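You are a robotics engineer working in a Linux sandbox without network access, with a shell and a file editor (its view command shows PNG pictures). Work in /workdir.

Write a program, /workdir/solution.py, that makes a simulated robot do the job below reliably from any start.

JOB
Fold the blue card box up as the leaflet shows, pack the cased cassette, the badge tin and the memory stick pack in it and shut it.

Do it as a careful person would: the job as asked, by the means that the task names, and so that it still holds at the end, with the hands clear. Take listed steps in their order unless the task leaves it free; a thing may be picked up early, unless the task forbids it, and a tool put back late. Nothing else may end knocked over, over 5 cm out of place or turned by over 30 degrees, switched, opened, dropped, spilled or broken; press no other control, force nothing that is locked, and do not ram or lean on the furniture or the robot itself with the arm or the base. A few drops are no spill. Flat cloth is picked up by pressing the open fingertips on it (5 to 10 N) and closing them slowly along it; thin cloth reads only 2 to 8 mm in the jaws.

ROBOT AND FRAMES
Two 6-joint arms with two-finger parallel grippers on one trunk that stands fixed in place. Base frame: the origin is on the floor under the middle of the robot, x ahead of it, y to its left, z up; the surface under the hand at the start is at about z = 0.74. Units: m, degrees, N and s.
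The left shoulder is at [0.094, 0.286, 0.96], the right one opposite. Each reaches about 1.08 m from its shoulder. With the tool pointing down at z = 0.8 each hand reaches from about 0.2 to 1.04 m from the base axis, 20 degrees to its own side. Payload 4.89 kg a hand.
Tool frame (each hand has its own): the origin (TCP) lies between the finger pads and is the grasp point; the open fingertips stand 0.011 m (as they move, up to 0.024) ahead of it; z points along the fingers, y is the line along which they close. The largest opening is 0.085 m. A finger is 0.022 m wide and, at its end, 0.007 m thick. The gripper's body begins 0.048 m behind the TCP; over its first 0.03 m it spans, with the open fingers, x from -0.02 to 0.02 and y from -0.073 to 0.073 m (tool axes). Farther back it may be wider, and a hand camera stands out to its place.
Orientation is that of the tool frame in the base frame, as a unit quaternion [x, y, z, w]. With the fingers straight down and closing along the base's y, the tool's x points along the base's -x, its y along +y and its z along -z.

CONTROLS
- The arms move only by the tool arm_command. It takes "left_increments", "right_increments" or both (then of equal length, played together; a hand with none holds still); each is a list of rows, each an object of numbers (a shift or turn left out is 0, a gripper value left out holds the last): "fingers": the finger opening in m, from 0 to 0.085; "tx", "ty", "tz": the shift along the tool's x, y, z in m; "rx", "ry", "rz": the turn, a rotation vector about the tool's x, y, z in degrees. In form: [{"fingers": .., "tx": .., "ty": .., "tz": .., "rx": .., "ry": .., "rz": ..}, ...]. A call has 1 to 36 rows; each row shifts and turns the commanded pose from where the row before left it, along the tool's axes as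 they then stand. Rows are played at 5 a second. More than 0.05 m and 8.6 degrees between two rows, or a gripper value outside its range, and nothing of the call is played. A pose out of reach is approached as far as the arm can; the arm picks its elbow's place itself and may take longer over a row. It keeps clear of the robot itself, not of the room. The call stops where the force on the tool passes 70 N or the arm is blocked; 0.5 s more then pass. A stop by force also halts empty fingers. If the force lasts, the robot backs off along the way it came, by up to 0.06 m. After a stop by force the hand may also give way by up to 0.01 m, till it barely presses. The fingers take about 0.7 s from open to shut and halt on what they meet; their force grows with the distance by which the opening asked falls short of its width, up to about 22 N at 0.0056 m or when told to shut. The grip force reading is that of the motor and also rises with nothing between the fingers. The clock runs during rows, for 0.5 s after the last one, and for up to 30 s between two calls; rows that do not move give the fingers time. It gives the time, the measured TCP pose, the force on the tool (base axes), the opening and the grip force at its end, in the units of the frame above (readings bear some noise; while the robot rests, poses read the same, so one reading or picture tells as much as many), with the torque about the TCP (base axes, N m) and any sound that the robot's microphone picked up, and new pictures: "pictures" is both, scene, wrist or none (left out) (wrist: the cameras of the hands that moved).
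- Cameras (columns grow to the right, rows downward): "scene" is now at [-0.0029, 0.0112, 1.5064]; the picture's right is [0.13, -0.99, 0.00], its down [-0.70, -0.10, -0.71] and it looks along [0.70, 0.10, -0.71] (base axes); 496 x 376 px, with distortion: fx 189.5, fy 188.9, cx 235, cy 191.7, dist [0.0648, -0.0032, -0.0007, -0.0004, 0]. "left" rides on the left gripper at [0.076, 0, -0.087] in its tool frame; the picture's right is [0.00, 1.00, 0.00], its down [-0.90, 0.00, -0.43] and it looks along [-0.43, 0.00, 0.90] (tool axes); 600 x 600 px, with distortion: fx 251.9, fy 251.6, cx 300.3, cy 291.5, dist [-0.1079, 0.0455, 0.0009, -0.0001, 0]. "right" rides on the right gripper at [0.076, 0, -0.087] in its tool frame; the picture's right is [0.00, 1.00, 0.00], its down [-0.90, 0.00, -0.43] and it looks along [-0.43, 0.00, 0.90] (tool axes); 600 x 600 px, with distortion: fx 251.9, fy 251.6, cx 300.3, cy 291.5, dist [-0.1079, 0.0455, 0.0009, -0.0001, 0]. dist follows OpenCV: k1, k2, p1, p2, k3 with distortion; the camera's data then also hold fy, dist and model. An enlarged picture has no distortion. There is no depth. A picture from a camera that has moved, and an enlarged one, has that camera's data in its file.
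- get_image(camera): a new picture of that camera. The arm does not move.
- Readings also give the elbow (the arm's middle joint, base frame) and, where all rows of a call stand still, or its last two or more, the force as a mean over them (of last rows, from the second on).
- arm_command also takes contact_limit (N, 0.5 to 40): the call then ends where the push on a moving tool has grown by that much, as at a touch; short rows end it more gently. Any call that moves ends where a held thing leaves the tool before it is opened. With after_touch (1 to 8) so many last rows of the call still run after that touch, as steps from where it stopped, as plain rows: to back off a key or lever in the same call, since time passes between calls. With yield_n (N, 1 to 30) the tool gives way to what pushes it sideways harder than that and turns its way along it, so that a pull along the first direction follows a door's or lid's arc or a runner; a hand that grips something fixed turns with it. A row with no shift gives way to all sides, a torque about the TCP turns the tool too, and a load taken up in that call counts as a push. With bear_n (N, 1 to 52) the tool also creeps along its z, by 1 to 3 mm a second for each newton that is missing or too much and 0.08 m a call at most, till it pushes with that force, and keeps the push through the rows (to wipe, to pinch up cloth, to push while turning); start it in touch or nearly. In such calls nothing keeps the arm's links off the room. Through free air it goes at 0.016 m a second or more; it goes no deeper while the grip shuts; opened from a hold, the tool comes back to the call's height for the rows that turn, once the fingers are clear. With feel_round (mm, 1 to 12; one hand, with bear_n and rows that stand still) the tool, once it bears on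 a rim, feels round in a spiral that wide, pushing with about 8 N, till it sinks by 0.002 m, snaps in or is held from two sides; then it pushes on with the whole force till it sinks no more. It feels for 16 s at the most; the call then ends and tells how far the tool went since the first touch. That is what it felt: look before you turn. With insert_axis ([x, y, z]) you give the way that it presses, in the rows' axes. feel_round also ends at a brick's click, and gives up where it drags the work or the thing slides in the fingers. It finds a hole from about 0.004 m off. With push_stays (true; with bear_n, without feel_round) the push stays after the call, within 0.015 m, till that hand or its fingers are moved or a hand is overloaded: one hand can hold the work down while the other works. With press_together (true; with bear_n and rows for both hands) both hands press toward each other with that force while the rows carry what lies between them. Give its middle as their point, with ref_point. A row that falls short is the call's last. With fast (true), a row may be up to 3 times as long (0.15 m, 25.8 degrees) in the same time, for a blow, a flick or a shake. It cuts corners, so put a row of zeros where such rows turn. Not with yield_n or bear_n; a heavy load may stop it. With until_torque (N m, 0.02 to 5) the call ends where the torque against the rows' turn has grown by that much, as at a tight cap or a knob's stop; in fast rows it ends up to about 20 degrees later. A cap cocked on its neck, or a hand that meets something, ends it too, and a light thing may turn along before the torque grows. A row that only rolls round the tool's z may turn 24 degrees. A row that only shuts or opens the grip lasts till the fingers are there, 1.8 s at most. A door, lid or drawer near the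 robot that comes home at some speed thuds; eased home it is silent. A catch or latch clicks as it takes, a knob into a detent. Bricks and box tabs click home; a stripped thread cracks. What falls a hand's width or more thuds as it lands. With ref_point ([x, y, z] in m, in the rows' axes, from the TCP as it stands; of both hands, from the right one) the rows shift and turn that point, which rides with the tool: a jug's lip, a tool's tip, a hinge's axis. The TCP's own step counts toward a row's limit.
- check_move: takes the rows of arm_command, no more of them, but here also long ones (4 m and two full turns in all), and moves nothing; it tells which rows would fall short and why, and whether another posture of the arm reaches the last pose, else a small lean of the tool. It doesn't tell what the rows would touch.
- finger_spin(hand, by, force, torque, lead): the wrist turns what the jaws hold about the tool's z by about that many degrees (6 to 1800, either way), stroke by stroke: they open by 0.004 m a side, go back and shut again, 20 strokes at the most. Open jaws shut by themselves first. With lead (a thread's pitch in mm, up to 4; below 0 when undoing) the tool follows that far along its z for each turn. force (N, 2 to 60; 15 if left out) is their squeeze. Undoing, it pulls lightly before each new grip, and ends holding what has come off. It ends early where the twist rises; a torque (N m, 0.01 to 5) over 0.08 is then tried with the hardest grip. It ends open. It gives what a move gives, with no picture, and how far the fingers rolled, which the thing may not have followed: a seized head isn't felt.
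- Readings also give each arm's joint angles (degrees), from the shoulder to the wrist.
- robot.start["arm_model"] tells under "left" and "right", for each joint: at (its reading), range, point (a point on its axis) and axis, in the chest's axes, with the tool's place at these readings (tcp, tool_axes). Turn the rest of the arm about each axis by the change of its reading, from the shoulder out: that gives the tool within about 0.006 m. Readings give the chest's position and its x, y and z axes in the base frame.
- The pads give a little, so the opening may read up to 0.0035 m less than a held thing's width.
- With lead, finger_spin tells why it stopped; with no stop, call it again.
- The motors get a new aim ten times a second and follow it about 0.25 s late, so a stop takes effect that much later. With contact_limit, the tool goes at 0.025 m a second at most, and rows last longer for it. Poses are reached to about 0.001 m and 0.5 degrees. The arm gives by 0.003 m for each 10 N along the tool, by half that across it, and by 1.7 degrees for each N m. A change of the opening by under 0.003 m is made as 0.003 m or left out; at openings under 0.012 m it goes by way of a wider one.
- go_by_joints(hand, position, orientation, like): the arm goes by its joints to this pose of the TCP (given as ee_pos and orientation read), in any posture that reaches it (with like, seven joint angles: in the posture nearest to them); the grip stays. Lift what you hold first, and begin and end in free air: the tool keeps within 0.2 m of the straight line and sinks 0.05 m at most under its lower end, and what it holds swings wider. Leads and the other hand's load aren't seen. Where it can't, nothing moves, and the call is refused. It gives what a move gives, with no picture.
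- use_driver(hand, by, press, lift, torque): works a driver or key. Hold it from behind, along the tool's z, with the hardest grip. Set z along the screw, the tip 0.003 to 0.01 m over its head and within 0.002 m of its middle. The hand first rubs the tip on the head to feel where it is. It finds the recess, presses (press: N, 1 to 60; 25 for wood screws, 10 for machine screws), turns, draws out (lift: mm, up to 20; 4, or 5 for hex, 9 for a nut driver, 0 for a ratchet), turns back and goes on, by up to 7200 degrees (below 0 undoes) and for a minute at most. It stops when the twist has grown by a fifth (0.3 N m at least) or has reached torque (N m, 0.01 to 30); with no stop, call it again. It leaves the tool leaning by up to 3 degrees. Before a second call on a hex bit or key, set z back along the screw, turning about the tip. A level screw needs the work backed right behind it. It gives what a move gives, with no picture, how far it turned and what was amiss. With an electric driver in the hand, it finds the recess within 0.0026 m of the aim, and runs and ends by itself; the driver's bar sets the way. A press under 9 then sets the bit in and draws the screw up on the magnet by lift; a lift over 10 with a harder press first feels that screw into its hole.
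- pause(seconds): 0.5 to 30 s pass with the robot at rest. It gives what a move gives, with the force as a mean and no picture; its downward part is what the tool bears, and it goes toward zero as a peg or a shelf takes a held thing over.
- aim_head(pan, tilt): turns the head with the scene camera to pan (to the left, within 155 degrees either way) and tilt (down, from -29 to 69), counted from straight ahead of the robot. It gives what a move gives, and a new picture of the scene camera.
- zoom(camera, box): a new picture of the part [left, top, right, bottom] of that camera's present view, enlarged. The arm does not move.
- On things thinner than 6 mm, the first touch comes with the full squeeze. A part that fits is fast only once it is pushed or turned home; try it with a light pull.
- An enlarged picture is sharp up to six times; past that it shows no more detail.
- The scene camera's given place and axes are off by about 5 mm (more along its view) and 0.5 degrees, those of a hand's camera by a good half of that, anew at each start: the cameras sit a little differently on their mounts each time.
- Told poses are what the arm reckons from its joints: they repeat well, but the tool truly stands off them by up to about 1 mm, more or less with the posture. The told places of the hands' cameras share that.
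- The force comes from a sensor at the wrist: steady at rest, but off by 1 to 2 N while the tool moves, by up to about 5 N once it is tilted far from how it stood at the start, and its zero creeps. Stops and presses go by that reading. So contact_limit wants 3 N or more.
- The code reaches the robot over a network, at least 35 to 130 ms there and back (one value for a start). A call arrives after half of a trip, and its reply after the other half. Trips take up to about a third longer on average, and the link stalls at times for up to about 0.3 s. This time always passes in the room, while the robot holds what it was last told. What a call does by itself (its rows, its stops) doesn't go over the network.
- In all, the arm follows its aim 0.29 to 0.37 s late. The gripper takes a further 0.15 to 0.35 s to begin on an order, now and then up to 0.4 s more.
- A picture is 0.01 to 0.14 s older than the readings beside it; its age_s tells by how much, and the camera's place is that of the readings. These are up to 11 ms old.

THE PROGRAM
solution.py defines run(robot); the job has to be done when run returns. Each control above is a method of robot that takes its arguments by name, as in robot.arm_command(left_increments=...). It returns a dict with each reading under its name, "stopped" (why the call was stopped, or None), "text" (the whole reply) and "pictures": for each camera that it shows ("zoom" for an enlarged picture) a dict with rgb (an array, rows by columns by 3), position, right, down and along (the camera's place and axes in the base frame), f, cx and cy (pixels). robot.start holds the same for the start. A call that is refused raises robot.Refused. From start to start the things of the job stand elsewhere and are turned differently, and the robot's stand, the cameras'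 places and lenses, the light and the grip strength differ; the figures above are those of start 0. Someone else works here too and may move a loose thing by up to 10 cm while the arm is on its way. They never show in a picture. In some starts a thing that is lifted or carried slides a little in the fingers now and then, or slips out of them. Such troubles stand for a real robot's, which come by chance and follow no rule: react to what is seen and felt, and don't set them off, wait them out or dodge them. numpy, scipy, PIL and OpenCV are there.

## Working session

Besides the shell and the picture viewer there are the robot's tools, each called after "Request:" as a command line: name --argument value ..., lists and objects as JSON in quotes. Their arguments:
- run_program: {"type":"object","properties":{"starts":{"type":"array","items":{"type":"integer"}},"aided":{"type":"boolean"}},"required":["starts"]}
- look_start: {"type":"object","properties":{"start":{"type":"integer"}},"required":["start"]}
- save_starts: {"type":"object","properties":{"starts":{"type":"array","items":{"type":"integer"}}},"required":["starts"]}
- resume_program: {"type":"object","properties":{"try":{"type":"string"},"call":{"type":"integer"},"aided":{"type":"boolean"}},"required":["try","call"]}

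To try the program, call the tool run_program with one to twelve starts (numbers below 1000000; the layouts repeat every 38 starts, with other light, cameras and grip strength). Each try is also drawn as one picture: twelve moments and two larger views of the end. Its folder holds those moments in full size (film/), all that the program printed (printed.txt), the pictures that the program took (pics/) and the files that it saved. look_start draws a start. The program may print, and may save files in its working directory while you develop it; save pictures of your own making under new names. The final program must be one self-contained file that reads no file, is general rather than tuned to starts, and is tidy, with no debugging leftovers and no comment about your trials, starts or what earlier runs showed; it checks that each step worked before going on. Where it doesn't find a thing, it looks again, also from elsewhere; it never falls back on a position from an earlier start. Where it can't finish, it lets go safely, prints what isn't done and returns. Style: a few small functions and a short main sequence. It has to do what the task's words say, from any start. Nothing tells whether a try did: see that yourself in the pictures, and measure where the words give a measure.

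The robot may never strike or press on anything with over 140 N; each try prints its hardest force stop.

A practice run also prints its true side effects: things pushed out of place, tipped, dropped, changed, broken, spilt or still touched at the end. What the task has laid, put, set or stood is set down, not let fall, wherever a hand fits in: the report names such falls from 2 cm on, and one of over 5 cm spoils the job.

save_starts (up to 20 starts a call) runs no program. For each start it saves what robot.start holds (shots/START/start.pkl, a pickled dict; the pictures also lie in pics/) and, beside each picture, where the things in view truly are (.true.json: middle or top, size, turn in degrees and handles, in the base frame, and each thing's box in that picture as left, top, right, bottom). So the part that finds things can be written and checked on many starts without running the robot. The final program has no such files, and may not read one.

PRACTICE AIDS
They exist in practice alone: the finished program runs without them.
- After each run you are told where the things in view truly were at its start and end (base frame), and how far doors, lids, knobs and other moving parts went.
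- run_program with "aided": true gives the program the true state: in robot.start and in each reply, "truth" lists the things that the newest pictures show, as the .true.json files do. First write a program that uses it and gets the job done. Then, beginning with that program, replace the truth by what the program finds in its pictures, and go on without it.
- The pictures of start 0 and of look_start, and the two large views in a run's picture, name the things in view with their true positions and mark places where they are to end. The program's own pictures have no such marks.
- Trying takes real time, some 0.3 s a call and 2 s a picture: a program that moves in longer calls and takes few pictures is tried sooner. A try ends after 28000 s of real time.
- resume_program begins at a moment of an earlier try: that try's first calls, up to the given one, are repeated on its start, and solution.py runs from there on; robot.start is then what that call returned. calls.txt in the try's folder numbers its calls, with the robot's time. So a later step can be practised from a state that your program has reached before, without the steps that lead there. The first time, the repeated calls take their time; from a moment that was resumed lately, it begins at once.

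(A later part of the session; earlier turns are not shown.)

View /workdir/runs/103_start22/film.png

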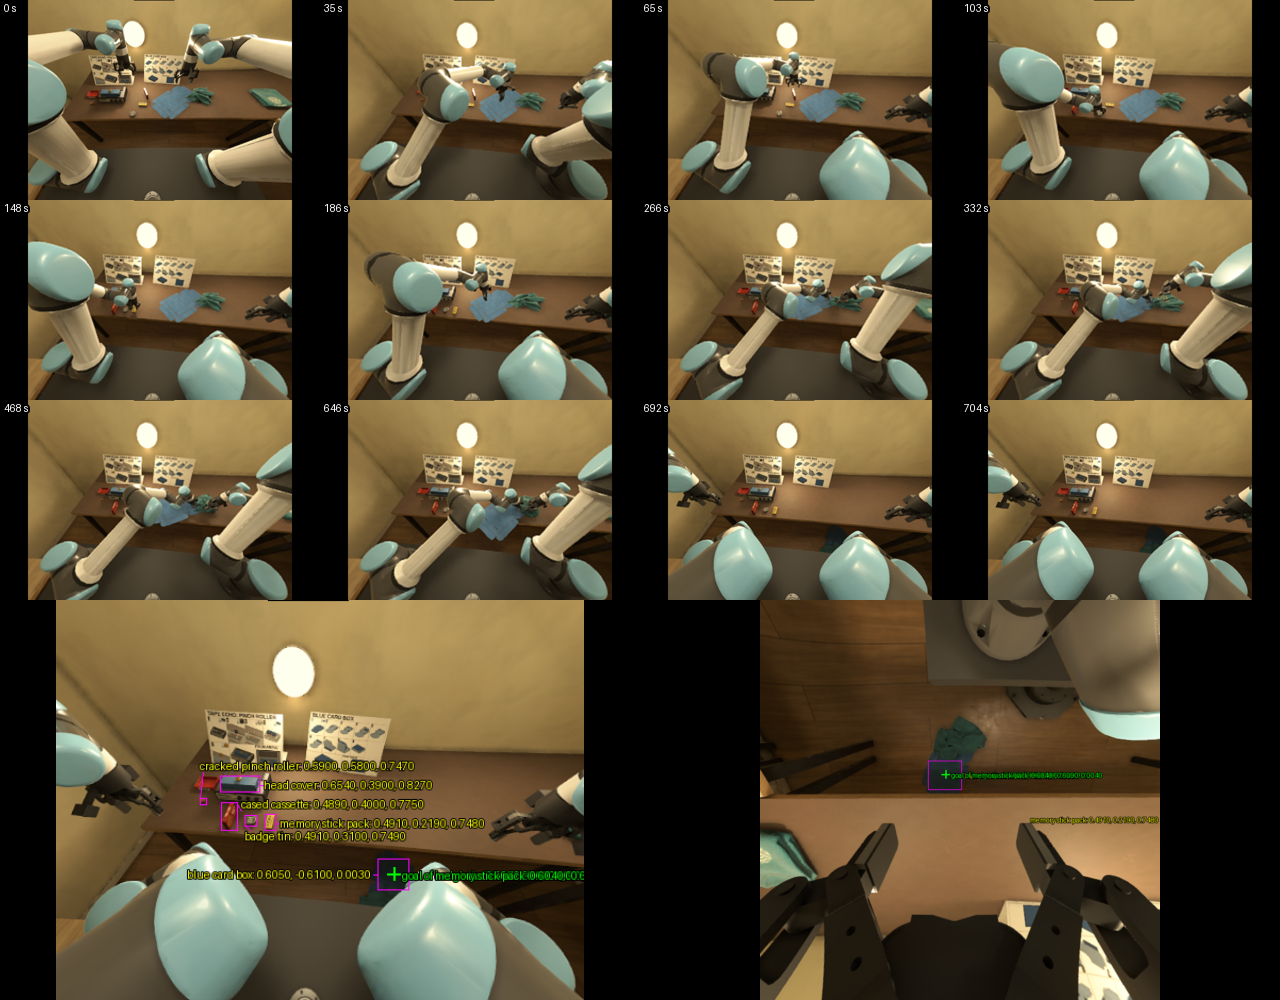

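```bash
cd /workdir; python3 - <<'E'
from PIL import Image, ImageDraw
import glob
S=[162,165,20,21]+list(range(23,30))
W=Image.new('RGB',(4*400,3*400))
for i,s in enumerate(S):
    f=sorted(glob.glob(f'runs/103_start{s}/pics/*_zoom.png'))[-1]
    im=Image.open(f).convert('RGB'); im.thumbnail((400,400))
    ImageDraw.Draw(im).text((5,5),str(s)+' '+f.split('/')[-1],fill='yellow')
    W.paste(im,(i%4*400,i//4*400))
W.save('/tmp/ends.png')
W=Image.new('RGB',(4*400,3*400))
for i,s in enumerate(S):
    im=Image.open(f'runs/103_start{s}/film.png').convert('RGB').crop((56,600,584,1000)).crop((100,60,440,400)).resize((400,400))
    ImageDraw.Draw(im).text((5,5),str(s),fill='yellow')
    W.paste(im,(i%4*400,i//4*400))
W.save('/tmp/ends2.png')
E
tail -n 2 runs/103_start*/printed.txt | cut -c1-200; ls runs/103_start22/pics | grep png | tr '\n' ' '
```

```text
==> runs/103_start162/printed.txt <==
Done: pack the cassette, the tin and the memory stick pack
Done: shut the lid with its wings and flap inside

==> runs/103_start165/printed.txt <==
Done: pack the cassette, the tin and the memory stick pack
Done: shut the lid with its wings and flap inside

==> runs/103_start20/printed.txt <==
Done: pack the cassette, the tin and the memory stick pack
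Done: shut the lid with its wings and flap inside

==> runs/103_start21/printed.txt <==
Done: pack the cassette, the tin and the memory stick pack
Done: shut the lid with its wings and flap inside

==> runs/103_start22/printed.txt <==
Looking again, because an arm was stopped: stopped in row 3 (right hand): the force on the tool passed its limit at 70 N (the readings are from after the stop); the commanded pose is now the measured 
Stopped, because the box is not to be seen in the shape that it should have. Not done: get the blank clear of the shirt; move the things to pack out of the way; lay the blank square before the robot; 

==> runs/103_start23/printed.txt <==
Done: pack the cassette, the tin and the memory stick pack
Done: shut the lid with its wings and flap inside

==> runs/103_start24/printed.txt <==
Done: pack the cassette, the tin and the memory stick pack
Done: shut the lid with its wings and flap inside

==> runs/103_start25/printed.txt <==
Done: pack the cassette, the tin and the memory stick pack
Done: shut the lid with its wings and flap inside

==> runs/103_start26/printed.txt <==
Done: pack the cassette, the tin and the memory stick pack
Done: shut the lid with its wings and flap inside

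==> runs/103_start27/printed.txt <==
Done: pack the cassette, the tin and the memory stick pack
Done: shut the lid with its wings and flap inside

==> runs/103_start28/printed.txt <==
Done: pack the cassette, the tin and the memory stick pack
Done: shut the lid with its wings and flap inside

==> runs/103_start29/printed.txt <==
Done: pack the cassette, the tin and the memory stick pack
Done: shut the lid with its wings and flap inside
000_left.png 000_right.png 000_scene.png 002_scene.png 003_zoom.png 006_zoom.png 014_zoom.png 016_zoom.png 019_left.png 021_left.png 024_left.png 028_zoom.png 029_zoom.png 031_zoom.png 032_zoom.png 034_zoom.png 037_zoom.png 040_left.png 042_zoom.png 045_left.png 059_zoom.png 062_left.png 064_zoom.png 067_left.png 081_zoom.png 084_left.png 086_zoom.png 089_left.png 103_zoom.png 105_zoom.png 108_left.png 110_zoom.png 112_left.png 114_zoom.png 117_left.png 125_zoom.png 127_zoom.png 129_zoom.png 137_zoom.png 140_zoom.png 142_zoom.png 180_zoom.png 182_zoom.png 184_zoom.png 217_zoom.png 219_zoom.png 221_zoom.png 256_zoom.png 258_zoom.png 260_zoom.png 297_zoom.png 299_zoom.png 301_zoom.png 337_zoom.png 339_zoom.png 341_zoom.png 375_zoom.png 377_zoom.png 379_zoom.png 414_zoom.png 416_zoom.png 418_scene.png 419_zoom.png 420_zoom.png 422_scene.png 423_zoom.png 424_zoom.png 426_scene.png 427_zoom.png 428_zoom.png 
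```

View /tmp/ends.png

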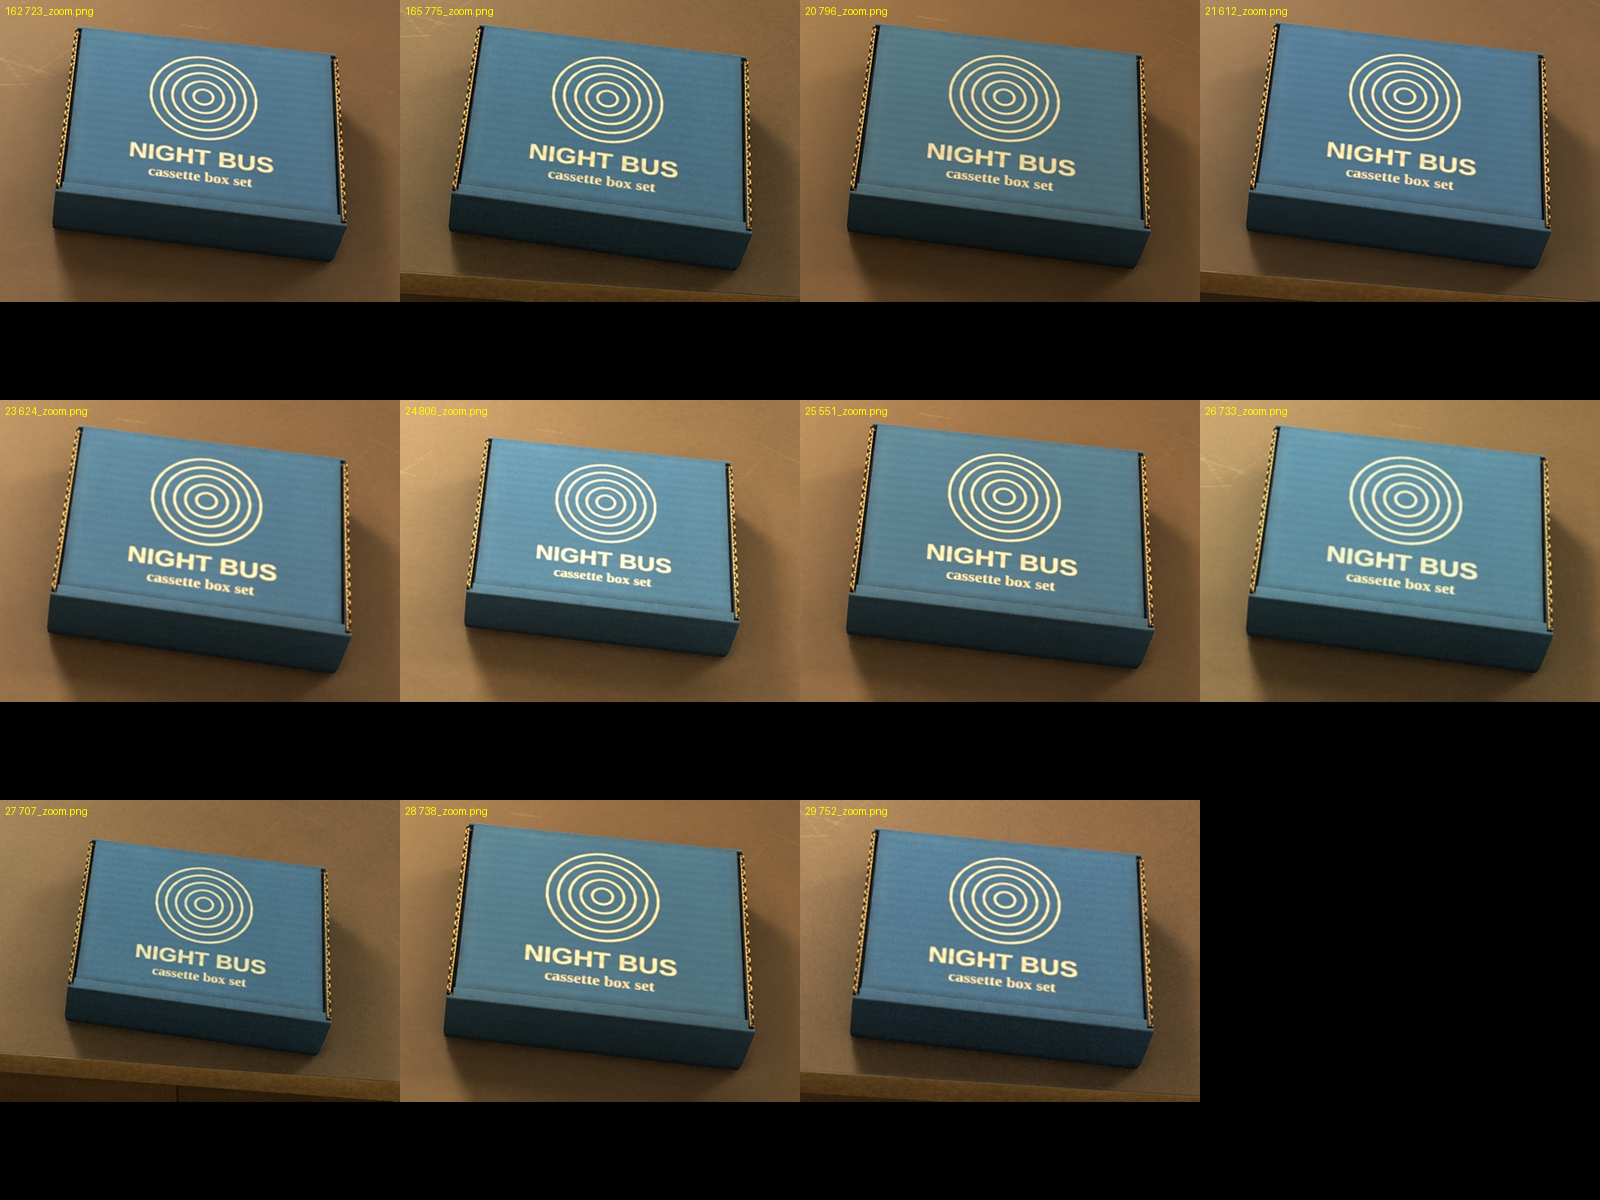

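```bash
cd /workdir; python3 - <<'E'
from PIL import Image, ImageDraw
N=[129,137,140,142,180,184,217,221,256,260,297,301,337,341,375,379,414,416]
N=[129,142,184,221,260,301,341,379,414]
W=Image.new('RGB',(3*600,3*450))
for i,n in enumerate(N):
    im=Image.open(f'runs/103_start22/pics/{n:03d}_zoom.png').convert('RGB'); im=im.resize((600,int(600*im.height/im.width)))
    ImageDraw.Draw(im).text((5,5),str(n),fill='yellow')
    W.paste(im,(i%3*600,i//3*450))
W.save('/tmp/s22.png')
E
head -3 runs/103_start22/calls.txt | cut -c1-300; sed -n 125,200p runs/103_start22/calls.txt | cut -c1-160; grep -n "def shove" -A32 src/f_start.py; grep -n "def drag" -A28 src/f_start.py
```

```text
1 3.2 s arm_command
2 4.3 s aim_head
3 4.4 s zoom
125 239.0 s arm_command
126 239.9 s arm_command
127 240.8 s arm_command
128 242.4 s arm_command
129 243.7 s arm_command
130 244.9 s arm_command
131 246.2 s arm_command
132 248.3 s arm_command
133 249.5 s arm_command
134 250.8 s arm_command
135 252.1 s arm_command
136 253.3 s arm_command
137 254.6 s arm_command
138 255.8 s arm_command
139 257.1 s arm_command
140 258.4 s arm_command
141 259.6 s arm_command
142 266.5 s arm_command
143 269.8 s arm_command
144 272.1 s arm_command
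145 274.5 s arm_command
146 276.2 s arm_command
147 280.7 s arm_command
148 280.8 s zoom
149 282.1 s arm_command
150 282.1 s zoom
151 285.3 s arm_command
152 285.4 s zoom
153 289.1 s arm_command
154 293.2 s arm_command
155 297.6 s arm_command
156 298.9 s arm_command
157 300.2 s arm_command
158 301.2 s arm_command
159 306.9 s arm_command
160 308.6 s arm_command
161 310.6 s arm_command
162 311.7 s arm_command
163 312.6 s arm_command
164 313.4 s arm_command
165 314.3 s arm_command
166 315.9 s arm_command
167 317.2 s arm_command
168 318.4 s arm_command
169 319.7 s arm_command
170 321.0 s arm_command
171 322.2 s arm_command
172 323.5 s arm_command
173 324.8 s arm_command
174 326.0 s arm_command
175 327.3 s arm_command
176 328.6 s arm_command
177 329.9 s arm_command
178 332.5 s arm_command
179 334.1 s arm_command
180 336.6 s arm_command
181 340.3 s arm_command
182 340.4 s zoom
183 341.6 s arm_command
184 341.7 s zoom
185 345.0 s arm_command
186 345.1 s zoom
187 348.6 s arm_command
188 352.7 s arm_command
189 356.2 s arm_command
190 357.4 s arm_command
191 358.7 s arm_command
192 359.7 s arm_command
193 365.6 s arm_command
194 367.1 s arm_command
195 369.2 s arm_command
196 370.0 s arm_command
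197 370.9 s arm_command
198 373.2 s arm_command
199 374.5 s arm_command
200 375.7 s arm_command
70:def shove(bench, action, *arguments):
71-    """Do something that moves the blank, and find it again."""
72-    bench.arms.attempt(action, bench, *arguments)
73-    bench.step_aside()
74-    bench.search_box(90, bench.box['yaw'] + np.arange(-24, 25, 2))
75-    bench.look()
76-
77-
78-def bring_blank(bench):
79-    """lay the blank square before the robot"""
80-    bench.look()
81-    for _ in range(24):
82-        swing = -90 - bench.box['yaw']
83-        shift = bench.spot(bench.work_x + MIDDLE, turning_room(bench)[0]) - bench.frame.point(0, MIDDLE)
84-        distance = np.linalg.norm(shift)
85-        if distance < 20 and abs(swing) < 8:
86-            return bench.calibrate()
87-        if distance > 45 or abs(swing) < 8:
88-            shove(bench, drag, shift * min(1, 110 / distance), 0)
89-        else:
90-            shove(bench, drag, shift, np.clip(swing, -30, 30))
91-    raise Trouble('the blank does not follow the fingers')
52:def drag(bench, shift, swing):
53-    """One stroke with fingertips pressed on the blank. They slip on it, so they go farther than it does."""
54-    frame, arms = bench.frame, bench.arms
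55-    middle, left = frame.point(0, MIDDLE), sin(frame.yaw + swing / 2) ** 3
56-    spots = {LEFT: frame.point(72 * left, -52), RIGHT: frame.point(-68 * left, 235)} if swing else {LEFT: frame.origin}
57-
58-    def pose(hand, share, z):
59-        place = middle + share * shift / 0.85 + turn(Z, share * swing / 0.9) @ (spots[hand] - middle)
60-        return Frame(place, -90).tip(0, 0, z, attitude(90 * hand, 12, 90 - 90 * hand), 40)
61-
62-    arms.move({hand: [pose(hand, 0, 120), pose(hand, 0, 14)] for hand in spots})
63-    arms.move({hand: pose(hand, 0, -1) for hand in spots}, step=4)
64-    shares = np.linspace(0, 1, int(np.linalg.norm(shift) / 20 + abs(swing) / 7) + 2)[1:]
65-    bench.box['yaw'] += swing / 2
66-    bench.box['x'], bench.box['y'], _ = middle + 0.7 * shift - bench.frame.axes @ Y * MIDDLE
67-    arms.move({hand: [pose(hand, share, -1) for share in shares] for hand in spots})
68-
69-
70-def shove(bench, action, *arguments):
71-    """Do something that moves the blank, and find it again."""
72-    bench.arms.attempt(action, bench, *arguments)
73-    bench.step_aside()
74-    bench.search_box(90, bench.box['yaw'] + np.arange(-24, 25, 2))
75-    bench.look()
76-
77-
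78-def bring_blank(bench):
79-    """lay the blank square before the robot"""
80-    bench.look()
```

View /tmp/s22.png

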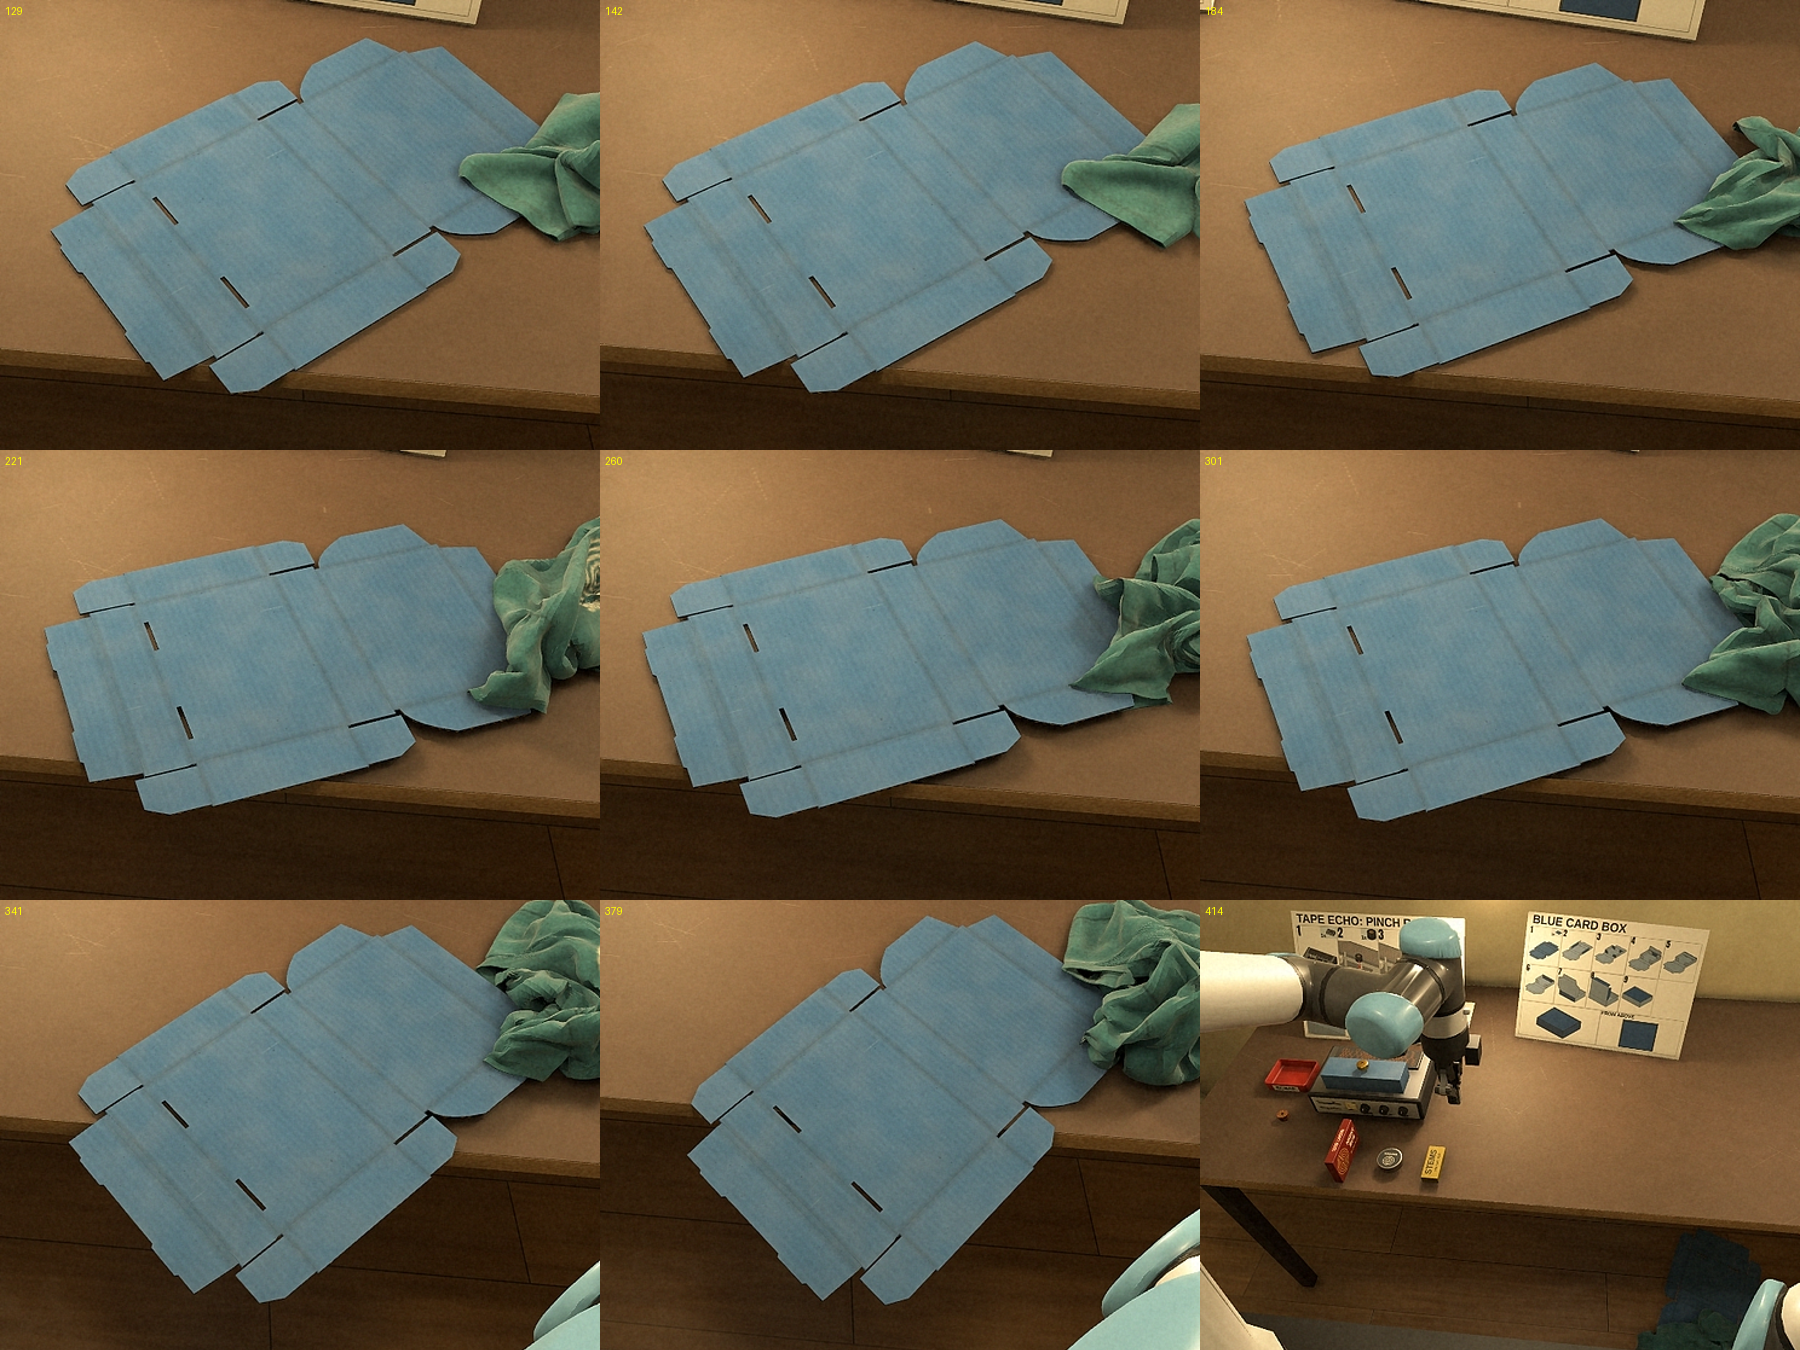

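```bash
cd /workdir; ls -ld --time-style=full-iso runs/09[5-9]* runs/10[0-3]* dev/tidy_103.py solution.py | awk '{print $6,$7,$9}' | cut -c12-19,30-; cat src/f_start.py; nproc
```

```text
18:45:42 dev/tidy_103.py
14:59:50 runs/095_start86
15:19:49 runs/096_start124
15:04:13 runs/096_start77
15:23:38 runs/096_start86
15:16:43 runs/096_start90
15:15:21 runs/096_start91
15:30:20 runs/097_start77
15:53:14 runs/098_start10
16:27:38 runs/098_start47
16:02:54 runs/098_start48
16:29:19 runs/098_start51
16:07:35 runs/098_start85
16:16:11 runs/098_start89
16:44:01 runs/099_start10
16:44:01 runs/099_start47
16:44:01 runs/099_start51
17:07:31 runs/100_start51
17:33:47 runs/101_start10
17:30:57 runs/101_start47
17:29:04 runs/101_start51
17:56:24 runs/102_start115
18:09:07 runs/102_start123
18:03:12 runs/102_start124
18:24:52 runs/102_start127
17:57:14 runs/102_start129
17:50:42 runs/102_start131
19:28:30 runs/103_start162
19:35:50 runs/103_start165
19:36:16 runs/103_start20
19:05:35 runs/103_start21
19:57:53 runs/103_start22
19:10:52 runs/103_start23
19:44:10 runs/103_start24
19:03:05 runs/103_start25
19:34:19 runs/103_start26
19:07:33 runs/103_start27
19:40:11 runs/103_start28
19:32:52 runs/103_start29
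18:45:42 solution.py


# ------------------------------------------------------------------ bringing the blank before the robot

def survey(bench):
    """find the blank and the table"""
    bench.stand_off()
    bench.aim_head(5, 50)
    bench.search_box(350, range(0, 360, 3))
    bench.look()
    over = bench.square(bench.box['x'], bench.box['y'])
    bench.arms.move({LEFT: over.tip(0, 0, HOVER, attitude(-90))})
    bench.arms.move({LEFT: over.tip(0, 0, 40, attitude(-90))})
    if not bench.arms.move({LEFT: over.tip(0, 0, -40, attitude(-90))}, step=2, limit=4):
        raise Trouble('the table was not felt')
    bench.box['z'] = bench.arms.fingertip(LEFT)[2] - CARD
    bench.calibrate()
    bench.stand_off()
    bench.find_edge()
    bench.find_limits()


def turning_room(bench):
    """The y about which the blank's middle can turn to lie square, and how far left it then sweeps."""
    outline = np.vstack([outline for _, outline in PANELS.values()]) - MIDDLE * Y
    ys = np.array([outline @ turn(Z, yaw)[1] for yaw in np.linspace(bench.box['yaw'], -90, 20)])
    pivot = max(bench.work_y, bench.right_limit + 10 - ys.min())
    return pivot, pivot + ys.max()


def make_room(bench, beside=15):
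    """move the things to pack out of the way"""
    for _ in range(8):
        bench.look()
        swept = max(turning_room(bench)[1] + 15, np.vstack(panel_corners(bench.box))[:, 1].max() + beside)
        moved = False
        for later, name in zip((2, 1, 0), STANCES):
            thing = bench.locate(name)
            line = max(swept, bench.work_y + (300 if thing.size[2] > 40 else 205))
            half = (thing.size[0] * abs(sin(thing.yaw)) + thing.size[1] * abs(cos(thing.yaw))) / 2
            if thing.place[1] - half < line:
                bench.stand_off()
                least = max(swept, bench.work_y + 205) + 45
                spot = free_spot(bench, bench.clutter(), max(least, line + 45), least + 90 * later)
                put_aside(bench, bench.seen_from_above(name, thing.place) or bench.locate(name), spot)
                moved = True
        if not moved:
            return
    raise Trouble('the things to pack could not be moved out of the way')


def drag(bench, shift, swing):
    """One stroke with fingertips pressed on the blank. They slip on it, so they go farther than it does."""
    frame, arms = bench.frame, bench.arms
    middle, left = frame.point(0, MIDDLE), sin(frame.yaw + swing / 2) ** 3
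    spots = {LEFT: frame.point(72 * left, -52), RIGHT: frame.point(-68 * left, 235)} if swing else {LEFT: frame.origin}

    def pose(hand, share, z):
        place = middle + share * shift / 0.85 + turn(Z, share * swing / 0.9) @ (spots[hand] - middle)
        return Frame(place, -90).tip(0, 0, z, attitude(90 * hand, 12, 90 - 90 * hand), 40)

    arms.move({hand: [pose(hand, 0, 120), pose(hand, 0, 14)] for hand in spots})
    arms.move({hand: pose(hand, 0, -1) for hand in spots}, step=4)
    shares = np.linspace(0, 1, int(np.linalg.norm(shift) / 20 + abs(swing) / 7) + 2)[1:]
    bench.box['yaw'] += swing / 2
    bench.box['x'], bench.box['y'], _ = middle + 0.7 * shift - bench.frame.axes @ Y * MIDDLE
    arms.move({hand: [pose(hand, share, -1) for share in shares] for hand in spots})


def shove(bench, action, *arguments):
    """Do something that moves the blank, and find it again."""
    bench.arms.attempt(action, bench, *arguments)
    bench.step_aside()
    bench.search_box(90, bench.box['yaw'] + np.arange(-24, 25, 2))
    bench.look()


def bring_blank(bench):
    """lay the blank square before the robot"""
    bench.look()
    for _ in range(24):
        swing = -90 - bench.box['yaw']
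        shift = bench.spot(bench.work_x + MIDDLE, turning_room(bench)[0]) - bench.frame.point(0, MIDDLE)
        distance = np.linalg.norm(shift)
        if distance < 20 and abs(swing) < 8:
            return bench.calibrate()
        if distance > 45 or abs(swing) < 8:
            shove(bench, drag, shift * min(1, 110 / distance), 0)
        else:
            shove(bench, drag, shift, np.clip(swing, -30, 30))
    raise Trouble('the blank does not follow the fingers')
2
```

```bash
cd /workdir; cat src/d_bench.py; cat src/a_core.py
```

```text
# ------------------------------------------------------------------ what is known, and looking

PLACE = {'x': 10, 'y': 10, 'yaw': 5}
HOVER = 140                      # fingertips' height for moving about and looking down


class Bench:
    """The robot, and what it has found out about the table, the box and the things to pack."""

    def __init__(self, robot):
        self.robot, self.arms = robot, Arms(robot)
        self.mounts = {'scene': np.zeros(6), 'left': np.zeros(6)}
        self.box = {'x': 650.0, 'y': -50.0, 'z': 740.0, 'yaw': -90.0, **dict.fromkeys(PANELS, 0.0)}
        self.scene = self.edge = self.right_limit = self.back_limit = None
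        self.last_seen = {}
        self.slack = {**PLACE, 'scene': (1, 1, 12, 1, 1, 1)}     # what a measurement may change, and how far

    @property
    def frame(self):
        return Frame([self.box['x'], self.box['y'], self.box['z']], self.box['yaw'])

    @property
    def work_x(self):
        """Where the base's middle is while sides and ears are folded."""
        return min(self.edge + 135, self.back_limit - 320)

    @property
    def work_y(self):
        return max(-115, self.right_limit + 190)

    def spot(self, x, y):
        return np.array([x, y, self.box['z']])

    def square(self, x, y):
        """The frame of a box that stands at x, y, square to the table with its lid away from the robot."""
        return Frame(self.spot(x, y), -90)

    def aim_head(self, pan, tilt):
        self.scene = View(self.robot.aim_head(pan=pan, tilt=tilt)['pictures']['scene'], 'scene', self.mounts)

    def close_up(self, points, margin):
        """An enlarged picture of the scene camera that holds these points."""
        size = np.array(self.scene.rgb.shape[1::-1])
        pixels = self.scene.project(np.vstack([np.vstack(points) + margin * way for way in (X, -X, Y, -Y)]))
        span = size * np.clip((np.ptp(pixels, axis=0) / size).max(), 0.125, 1)
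        corner = np.clip((pixels.min(0) + pixels.max(0) - span) / 2, 0, size - span)
        reply = self.robot.zoom(camera='scene', box=[int(round(c)) for c in (*corner, *(corner + span))])
        return View(reply['pictures']['zoom'], 'scene', self.mounts)

    def overview(self):
        return self.close_up([self.spot(self.edge or 450, -450), self.spot(self.edge or 450, 650),
                              self.spot(1000, 0)], 30)

    def hand_view(self):
        return View(self.robot.get_image(camera='left')['pictures']['left'], 'left', self.mounts)

    def rise(self):
        for hand in NAME:
            self.arms.lift(hand, self.box['z'] + HOVER - 20, 25)

    def stand_off(self):
        """Both hands back and to the sides, so that the whole table shows."""
        self.rise()
        self.arms.move({hand: self.square(300, 0).tip(500 * hand, 0, 300, attitude(0), WIDE) for hand in NAME})
        self.arms.take_stock()

    def step_aside(self):
        """Both hands up and either side of the box."""
        self.rise()
        ys = np.vstack(panel_corners(self.box))[:, 1]
        self.arms.move({hand: self.square(max(self.box['x'], 520), y).tip(130 * hand, 0, 170, attitude(90 * hand))
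                        for hand, y in ((LEFT, ys.max()), (RIGHT, ys.min()))})
        self.arms.take_stock()

    def search_box(self, reach, yaws):
        """Find the box anew by its blue silhouette."""
        view = self.overview()
        solids = panel_corners({**self.box, 'x': 0, 'y': 0, 'z': 0, 'yaw': 0})
        place = self.frame.origin
        for span in (reach, 30):
            _, place, yaw = match(view, np.dstack([view.blue()] * 2), solids, place, span, yaws, 4)
        self.box.update(x=place[0], y=place[1], yaw=nearest(float(yaw), -150))

    def measure(self, creases, reaches):
        view, box = self.close_up(panel_corners(self.box), 25), self.box
        for _ in range(3):                       # the creases can only be read once the place has settled
            box, before = fit([view], box, self.slack, reaches), box
            if all(abs(box[key] - before[key]) < PLACE[key] / 2 for key in PLACE):
                break
        for name in creases:
            box[name] = best_angle(view, box, name)
        box = fit([view], box, {**self.slack, **dict.fromkeys(creases, 5)}, (4, 3, 3))
        shown, due = agreement(view, box)
        if shown > 0.45 * due:
            self.box = box
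        return shown > 0.45 * due

    def look(self, *creases):
        """Measure where the box is, and these creases. If it does not show there, look for it again."""
        self.step_aside()
        if self.measure(creases, (12, 6, 4)):
            return
        for pan, tilt in ((5, 50), (-8, 44), (5, 50)):
            self.stand_off()
            self.aim_head(pan, tilt)
            self.search_box(350, range(0, 360, 3))
            if self.measure(creases, (16, 10, 6, 4)):
                return
        raise Trouble('the box is not to be seen in the shape that it should have')

    def calibrate(self):
        """Tie the cameras to the arms: the hand looks at the flat blank from three sides."""
        for _ in range(3):
            self.look()
            self.arms.move({RIGHT: self.square(450, -550).tip(0, 0, 200, attitude(90))})
            views, before = [self.close_up(panel_corners(self.box), 25)], dict(self.mounts)
            for spin in (-90, 0, 90):
                self.arms.move({LEFT: self.square(self.box['x'], self.box['y']).tip(0, 0, 130, attitude(spin), WIDE)})
                views.append(self.hand_view())
            self.arms.move({LEFT: self.square(self.box['x'], self.box['y']).tip(-150, 0, 150, attitude(0))})
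            box = fit(views, self.box, {**PLACE, 'scene': 5, 'left': 3}, (16, 10, 6, 4, 3, 3))
            if all(shown > 0.45 * due for shown, due in (agreement(view, box) for view in views)):
                self.box, self.slack = box, PLACE
                return
            self.mounts.update(before)
        raise Trouble('the cameras do not agree on where the blank lies')

    def find_edge(self):
        """The table's front edge: the upper of the two steps in colour that its face makes."""
        view = self.close_up([self.spot(x, self.box['y'] + y) for x in (350, 620) for y in (-330, 330)], 0)
        xs, ys = np.arange(350.0, 620), self.box['y'] + np.arange(-330.0, 330, 3)
        top = np.log(view.top_view(view.rgb, xs, ys, self.box['z']) + 6)
        steps = np.linalg.norm(np.median(top[4:] - top[:-4], 1), axis=1)
        peaks = [i for i in range(3, len(steps) - 3) if steps[i] == steps[i - 3:i + 4].max() > 0.4 * steps.max()]
        if steps.max() < 0.15 or not peaks:
            raise Trouble("the table's edge is not to be seen")
        self.edge = xs[max(i for i in peaks if i < steps.argmax() + 25) + 2]

    def clutter(self, dark=0):
        """Points of the table, 5 mm apart, where something other than the blank shows, or where it is this dark."""
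        view = self.overview()
        xs, ys = self.edge + np.arange(10.0, 500, 5), np.arange(-600.0, 750, 5)
        foreign = (np.hypot(*view.off_table()) > 0.14) & (cv2.dilate(view.blue(), np.ones((5, 5))) < 0.9)
        foreign, light = (view.top_view(image, xs, ys, self.box['z']) for image in (foreign, view.rgb[..., 0]))
        taken = np.uint8((foreign > 0.5) | (light < dark * np.median(light)))
        rows, columns = np.nonzero(cv2.morphologyEx(taken, cv2.MORPH_OPEN, np.ones((3, 3))))
        return np.column_stack([xs[rows], ys[columns]])

    def find_limits(self):
        """The y at which the free table ends to the right of the blank, and the x at which it ends at the back."""
        xs, ys = self.clutter().T
        near = xs < self.edge + 380
        self.right_limit = ys[near & (ys < self.frame.point(0, MIDDLE)[1] - 100)].max(initial=-600)
        self.back_limit = xs[(xs > self.edge + 405) & (np.abs(ys - self.work_y + 40) < 90)].min(initial=1100)

    def hover(self, place, height=HOVER):
        """The left hand over a place, or as near to that as it reaches, with its camera looking at it."""
        place = place - unit(place - shoulder(place)) * max(0, np.linalg.norm(place - shoulder(place)) - 850)
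        self.arms.lift(LEFT, self.box['z'] + height - 20, 25)
        self.arms.move({LEFT: Frame(place, -90).tip(0, 0, height, attitude(0), WIDE)})

    def seen_from_above(self, name, place, reach=30):
        self.hover(place)
        thing = find_thing(self.hand_view(), name, [place], reach, True)[0]
        if thing.score < (0.69 if thing.size[1] > 60 else 0.6):     # any broad red thing half fits a flat cassette
            return None
        self.last_seen[name] = thing.place
        return thing

    def locate(self, name):
        """Find a thing with the scene camera and confirm it with the hand's; the hand stays above it."""
        expected = self.last_seen.get(name, self.frame.origin)
        tiles = [self.spot(self.edge + x, y) for x in (60, 210, 360) for y in range(-300, 700, 150)]
        for _ in range(2):
            self.stand_off()
            found = find_thing(self.overview(), name, tiles, 85, False)
            found.sort(key=lambda thing: np.linalg.norm(thing.place - expected) / 2500 - thing.score)
            tried = []
            for guess in found:
                if len(tried) < 3 and guess.score > 0.2 and all(np.linalg.norm(guess.place - p) > 40 for p in tried):
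                    tried.append(guess.place)
                    thing = self.seen_from_above(name, guess.place) or self.seen_from_above(name, guess.place, 110)
                    if thing:
                        return thing
        for place in sorted(tiles, key=lambda place: np.linalg.norm(place - expected))[:12]:
            thing = self.seen_from_above(name, place, 85)
            if thing:
                return thing
        raise Trouble('the %s is not to be seen' % name)


def shoulder(place):
    """Where the left arm's first axis passes the height of a place."""
    return np.array([60, 420, place[2]])
"""Fold the blue card box, pack the cassette, the badge tin and the memory stick pack, and shut it.

Lengths are in mm and angles in degrees. The box's frame has its origin on the table under the
middle of the base, with u to the right and v toward the lid. Card springs back, so every crease
is bent past its goal, held there, and then measured with the scene camera.
"""
import re
from collections import namedtuple

import cv2
import numpy as np
from scipy.optimize import least_squares
from scipy.spatial.transform import Rotation

X, Y, Z = np.eye(3)
LEFT, RIGHT = -1, 1
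NAME = {LEFT: 'left', RIGHT: 'right'}
CARD = 3.0                       # thickness of the card
WIDE = 85                        # the jaws' largest opening
FINGER = 10.3                    # half the width of a finger
STIFFNESS = 3.3                  # N for each mm that a pressing hand is overdriven, at the most

Pose = namedtuple('Pose', 'position rotation opening', defaults=(None, None, None))


class Trouble(Exception):
    """A step cannot be finished."""


class Stopped(Trouble):
    """A hand met too much force, or did not meet what it should."""


# ------------------------------------------------------------------ geometry

def cos(angle):
    return np.cos(np.radians(angle))


def sin(angle):
    return np.sin(np.radians(angle))


def unit(vector):
    return vector / np.linalg.norm(vector, axis=-1, keepdims=True)


def azimuth(vector):
    return np.degrees(np.arctan2(vector[1], vector[0]))


def turn(axis, angle):
    return Rotation.from_rotvec(np.multiply(axis, angle), degrees=True).as_matrix()


def nearest(angle, reference, period=360):
    return reference + (angle - reference + period / 2) % period - period / 2


def attitude(spin=0, lean=0, toward=0):
    """Fingers down, the hand's back leaning toward an azimuth (0: +u, 90: +v).

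    At spin 0 the jaws close along u and the camera is on the -v side; at +90 it is on the +u side.
    """
    return turn(turn(Z, toward) @ Y, lean) @ turn(Z, spin + 90) @ np.diag([-1.0, 1, -1])


def finger_reach(opening):
    """How far the fingertips stand ahead of the tool point at this opening."""
    return np.sqrt(57.15 ** 2 - (opening / 2 - 5.5) ** 2) - 32.6


class Frame:
    """A level frame on the table."""

    def __init__(self, origin, yaw):
        self.origin, self.yaw, self.axes = np.array(origin, float), yaw, turn(Z, yaw)

    def point(self, u, v, z=0):
        return self.origin + self.axes @ [u, v, z]

    def local(self, point):
        return (point - self.origin) @ self.axes

    def tip(self, u, v, z, held, opening=0, shaped=None):
        """The pose that puts the fingertips (as they stand at the opening `shaped`) at u, v, z."""
        rotation = self.axes @ held
        reach = finger_reach(opening if shaped is None else shaped)
        return Pose(self.point(u, v, z) - rotation[:, 2] * reach, rotation, opening)


def raised(pose, height):
    return pose._replace(position=pose.position + Z * height)


def abreast(pose, start, end):
    """The pose on the line from start to end that is nearest to this one."""
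    way = end.position - start.position
    share = (pose.position - start.position) @ way / (way @ way + 1e-9)
    swing = Rotation.from_matrix(end.rotation @ start.rotation.T).as_rotvec(degrees=True)
    return Pose(start.position + share * way, turn(swing, np.clip(share, -1, 1)) @ start.rotation)


# ------------------------------------------------------------------ arms

class Arms:
    """Drives the hands through absolute poses and keeps the robot's last reply."""

    def __init__(self, robot):
        self.robot, self.reply, self.heard = robot, robot.start, ''
        self.take_stock()

    def take_stock(self):
        self.aim = {hand: self.pose(hand) for hand in NAME}

    def pose(self, hand):
        return Pose(1000 * np.array(self.reply[NAME[hand] + '_ee_pos']),
                    Rotation.from_quat(self.reply[NAME[hand] + '_orientation']).as_matrix())

    def force(self, hand):
        return np.array(self.reply[NAME[hand] + '_wrist_force'])

    def opening(self, hand):
        return 1000 * self.reply[NAME[hand] + '_width']

    def fingertip(self, hand):
        position, rotation, _ = self.pose(hand)
        return position + rotation[:, 2] * finger_reach(self.opening(hand))

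    def note(self, reply):
        self.reply = reply
        self.heard += ''.join(line for line in reply['text'].splitlines() if line.startswith('heard'))

    def wait(self, seconds):
        self.note(self.robot.pause(seconds=seconds))

    def grip(self, hand, opening):
        self.move({hand: [Pose(opening=opening)] * 3})

    def push(self, hand, pose, way, force):
        """From the free pose where the hand is, on to `pose` and along `way` until it pushes with this force."""
        zero, depth = self.force(hand), 0
        for _ in range(6):
            missing = force + (self.force(hand) - zero) @ way
            if missing < 0.07 * force:
                break
            depth = min(depth + min(missing, 38) / STIFFNESS, 26)
            self.move({hand: pose._replace(position=pose.position + way * depth)}, step=3)
        return missing < 0.3 * force

    def press(self, hand, pose, force):
        """Come down on what lies under `pose` and bear on it."""
        self.move({hand: raised(pose, 9)})
        if not self.push(hand, pose, -Z, force):
            raise Stopped('nothing was felt under the %s hand' % NAME[hand])

    def lift(self, hand, height, step=15):
        """Raise the fingertips to a height in the base frame."""
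        rise = height - self.aim[hand].position[2] - self.aim[hand].rotation[2, 2] * finger_reach(self.opening(hand))
        if rise > 1:
            self.move({hand: raised(self.aim[hand], rise)._replace(opening=None)}, step=step)

    def attempt(self, action, *arguments):
        """Carry out an action whose result is looked at next. If it is stopped, loosen both grips."""
        try:
            action(*arguments)
        except Stopped as reason:
            print('Looking again, because %s.' % reason)
            for hand in NAME:
                self.grip(hand, self.opening(hand) + 30)

    def rows(self, paths, step, twist):
        """Split the hands' waypoints into rows of equal number that are short enough."""
        rows, at = {hand: [] for hand in paths}, dict(self.aim)
        for i in range(max(map(len, paths.values()))):
            legs = {}
            for hand, path in paths.items():
                goal = path[i] if i < len(path) else Pose()
                shift = 0 * Z if goal.position is None else goal.position - at[hand].position
                swing = 0 * Z if goal.rotation is None else Rotation.from_matrix(
                    goal.rotation @ at[hand].rotation.T).as_rotvec(degrees=True)
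                legs[hand] = shift, swing, goal.opening
            count = int(np.ceil(max(max(np.linalg.norm(shift) / step, np.linalg.norm(swing) / twist, 0.5)
                                    for shift, swing, _ in legs.values()) - 1e-6))
            for hand, (shift, swing, opening) in legs.items():
                rows[hand] += [Pose(at[hand].position + shift * k, turn(swing, k) @ at[hand].rotation, opening)
                               for k in np.arange(1, count + 1) / count]
                at[hand] = rows[hand][-1]
        return rows

    def increments(self, hand, poses):
        result, at = [], self.aim[hand]
        for pose in poses:
            shift = (pose.position - at.position) @ at.rotation / 1000
            swing = Rotation.from_matrix(at.rotation.T @ pose.rotation).as_rotvec(degrees=True)
            result.append(dict(zip(('tx', 'ty', 'tz', 'rx', 'ry', 'rz'), map(float, [*shift, *swing]))))
            if pose.opening is not None:
                result[-1]['fingers'] = float(np.clip(pose.opening, 0, WIDE)) / 1000
            at = pose
        return result

    def move(self, paths, step=40, twist=8, limit=None, carrying=False):
        """Move through the waypoints. Gives 'touch' at the force limit, 'lost' if the load goes, else None."""
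        paths = {hand: [path] if isinstance(path, Pose) else list(path) for hand, path in paths.items()}
        rows, restarts = self.rows(paths, step, twist), 0
        options = {'contact_limit': limit} if limit else {}
        while any(rows.values()):
            now = {hand: poses[:36] for hand, poses in rows.items()}
            self.note(self.robot.arm_command(pictures='none', **options, **{
                NAME[hand] + '_increments': self.increments(hand, poses) for hand, poses in now.items()}))
            stop, aim = self.reply['stopped'], self.aim
            if not stop:
                for hand, poses in now.items():
                    aim[hand], rows[hand] = poses[-1], rows[hand][36:]
                    if (NAME[hand] + ' hand out of reach' in self.reply['text']
                            and np.linalg.norm(self.pose(hand).position - poses[-1].position) > 4):
                        aim[hand] = self.pose(hand)
                rows = self.rows(rows, 40, 8)
                continue
            done = int(re.search(r'row (\d+)|$', stop)[1] or 1) - 1
            self.take_stock()
            if "row's line" in stop:
                for hand, poses in now.items():
                    self.aim[hand] = abreast(self.aim[hand], ([aim[hand]] + poses)[done], poses[done])
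                return 'touch'
            if 'held thing left' not in stop:
                raise Stopped('an arm was stopped: ' + stop)
            if carrying:
                return 'lost'
            # Card that slides out from between open jaws also ends a call: go on from there.
            restarts += 1
            if restarts > 40:
                raise Trouble('an arm keeps being stopped: ' + stop)
            rows = self.rows({hand: rows[hand][done:] if hand in rows else [aim[hand]] for hand in NAME}, 40, 8)
        return None
```

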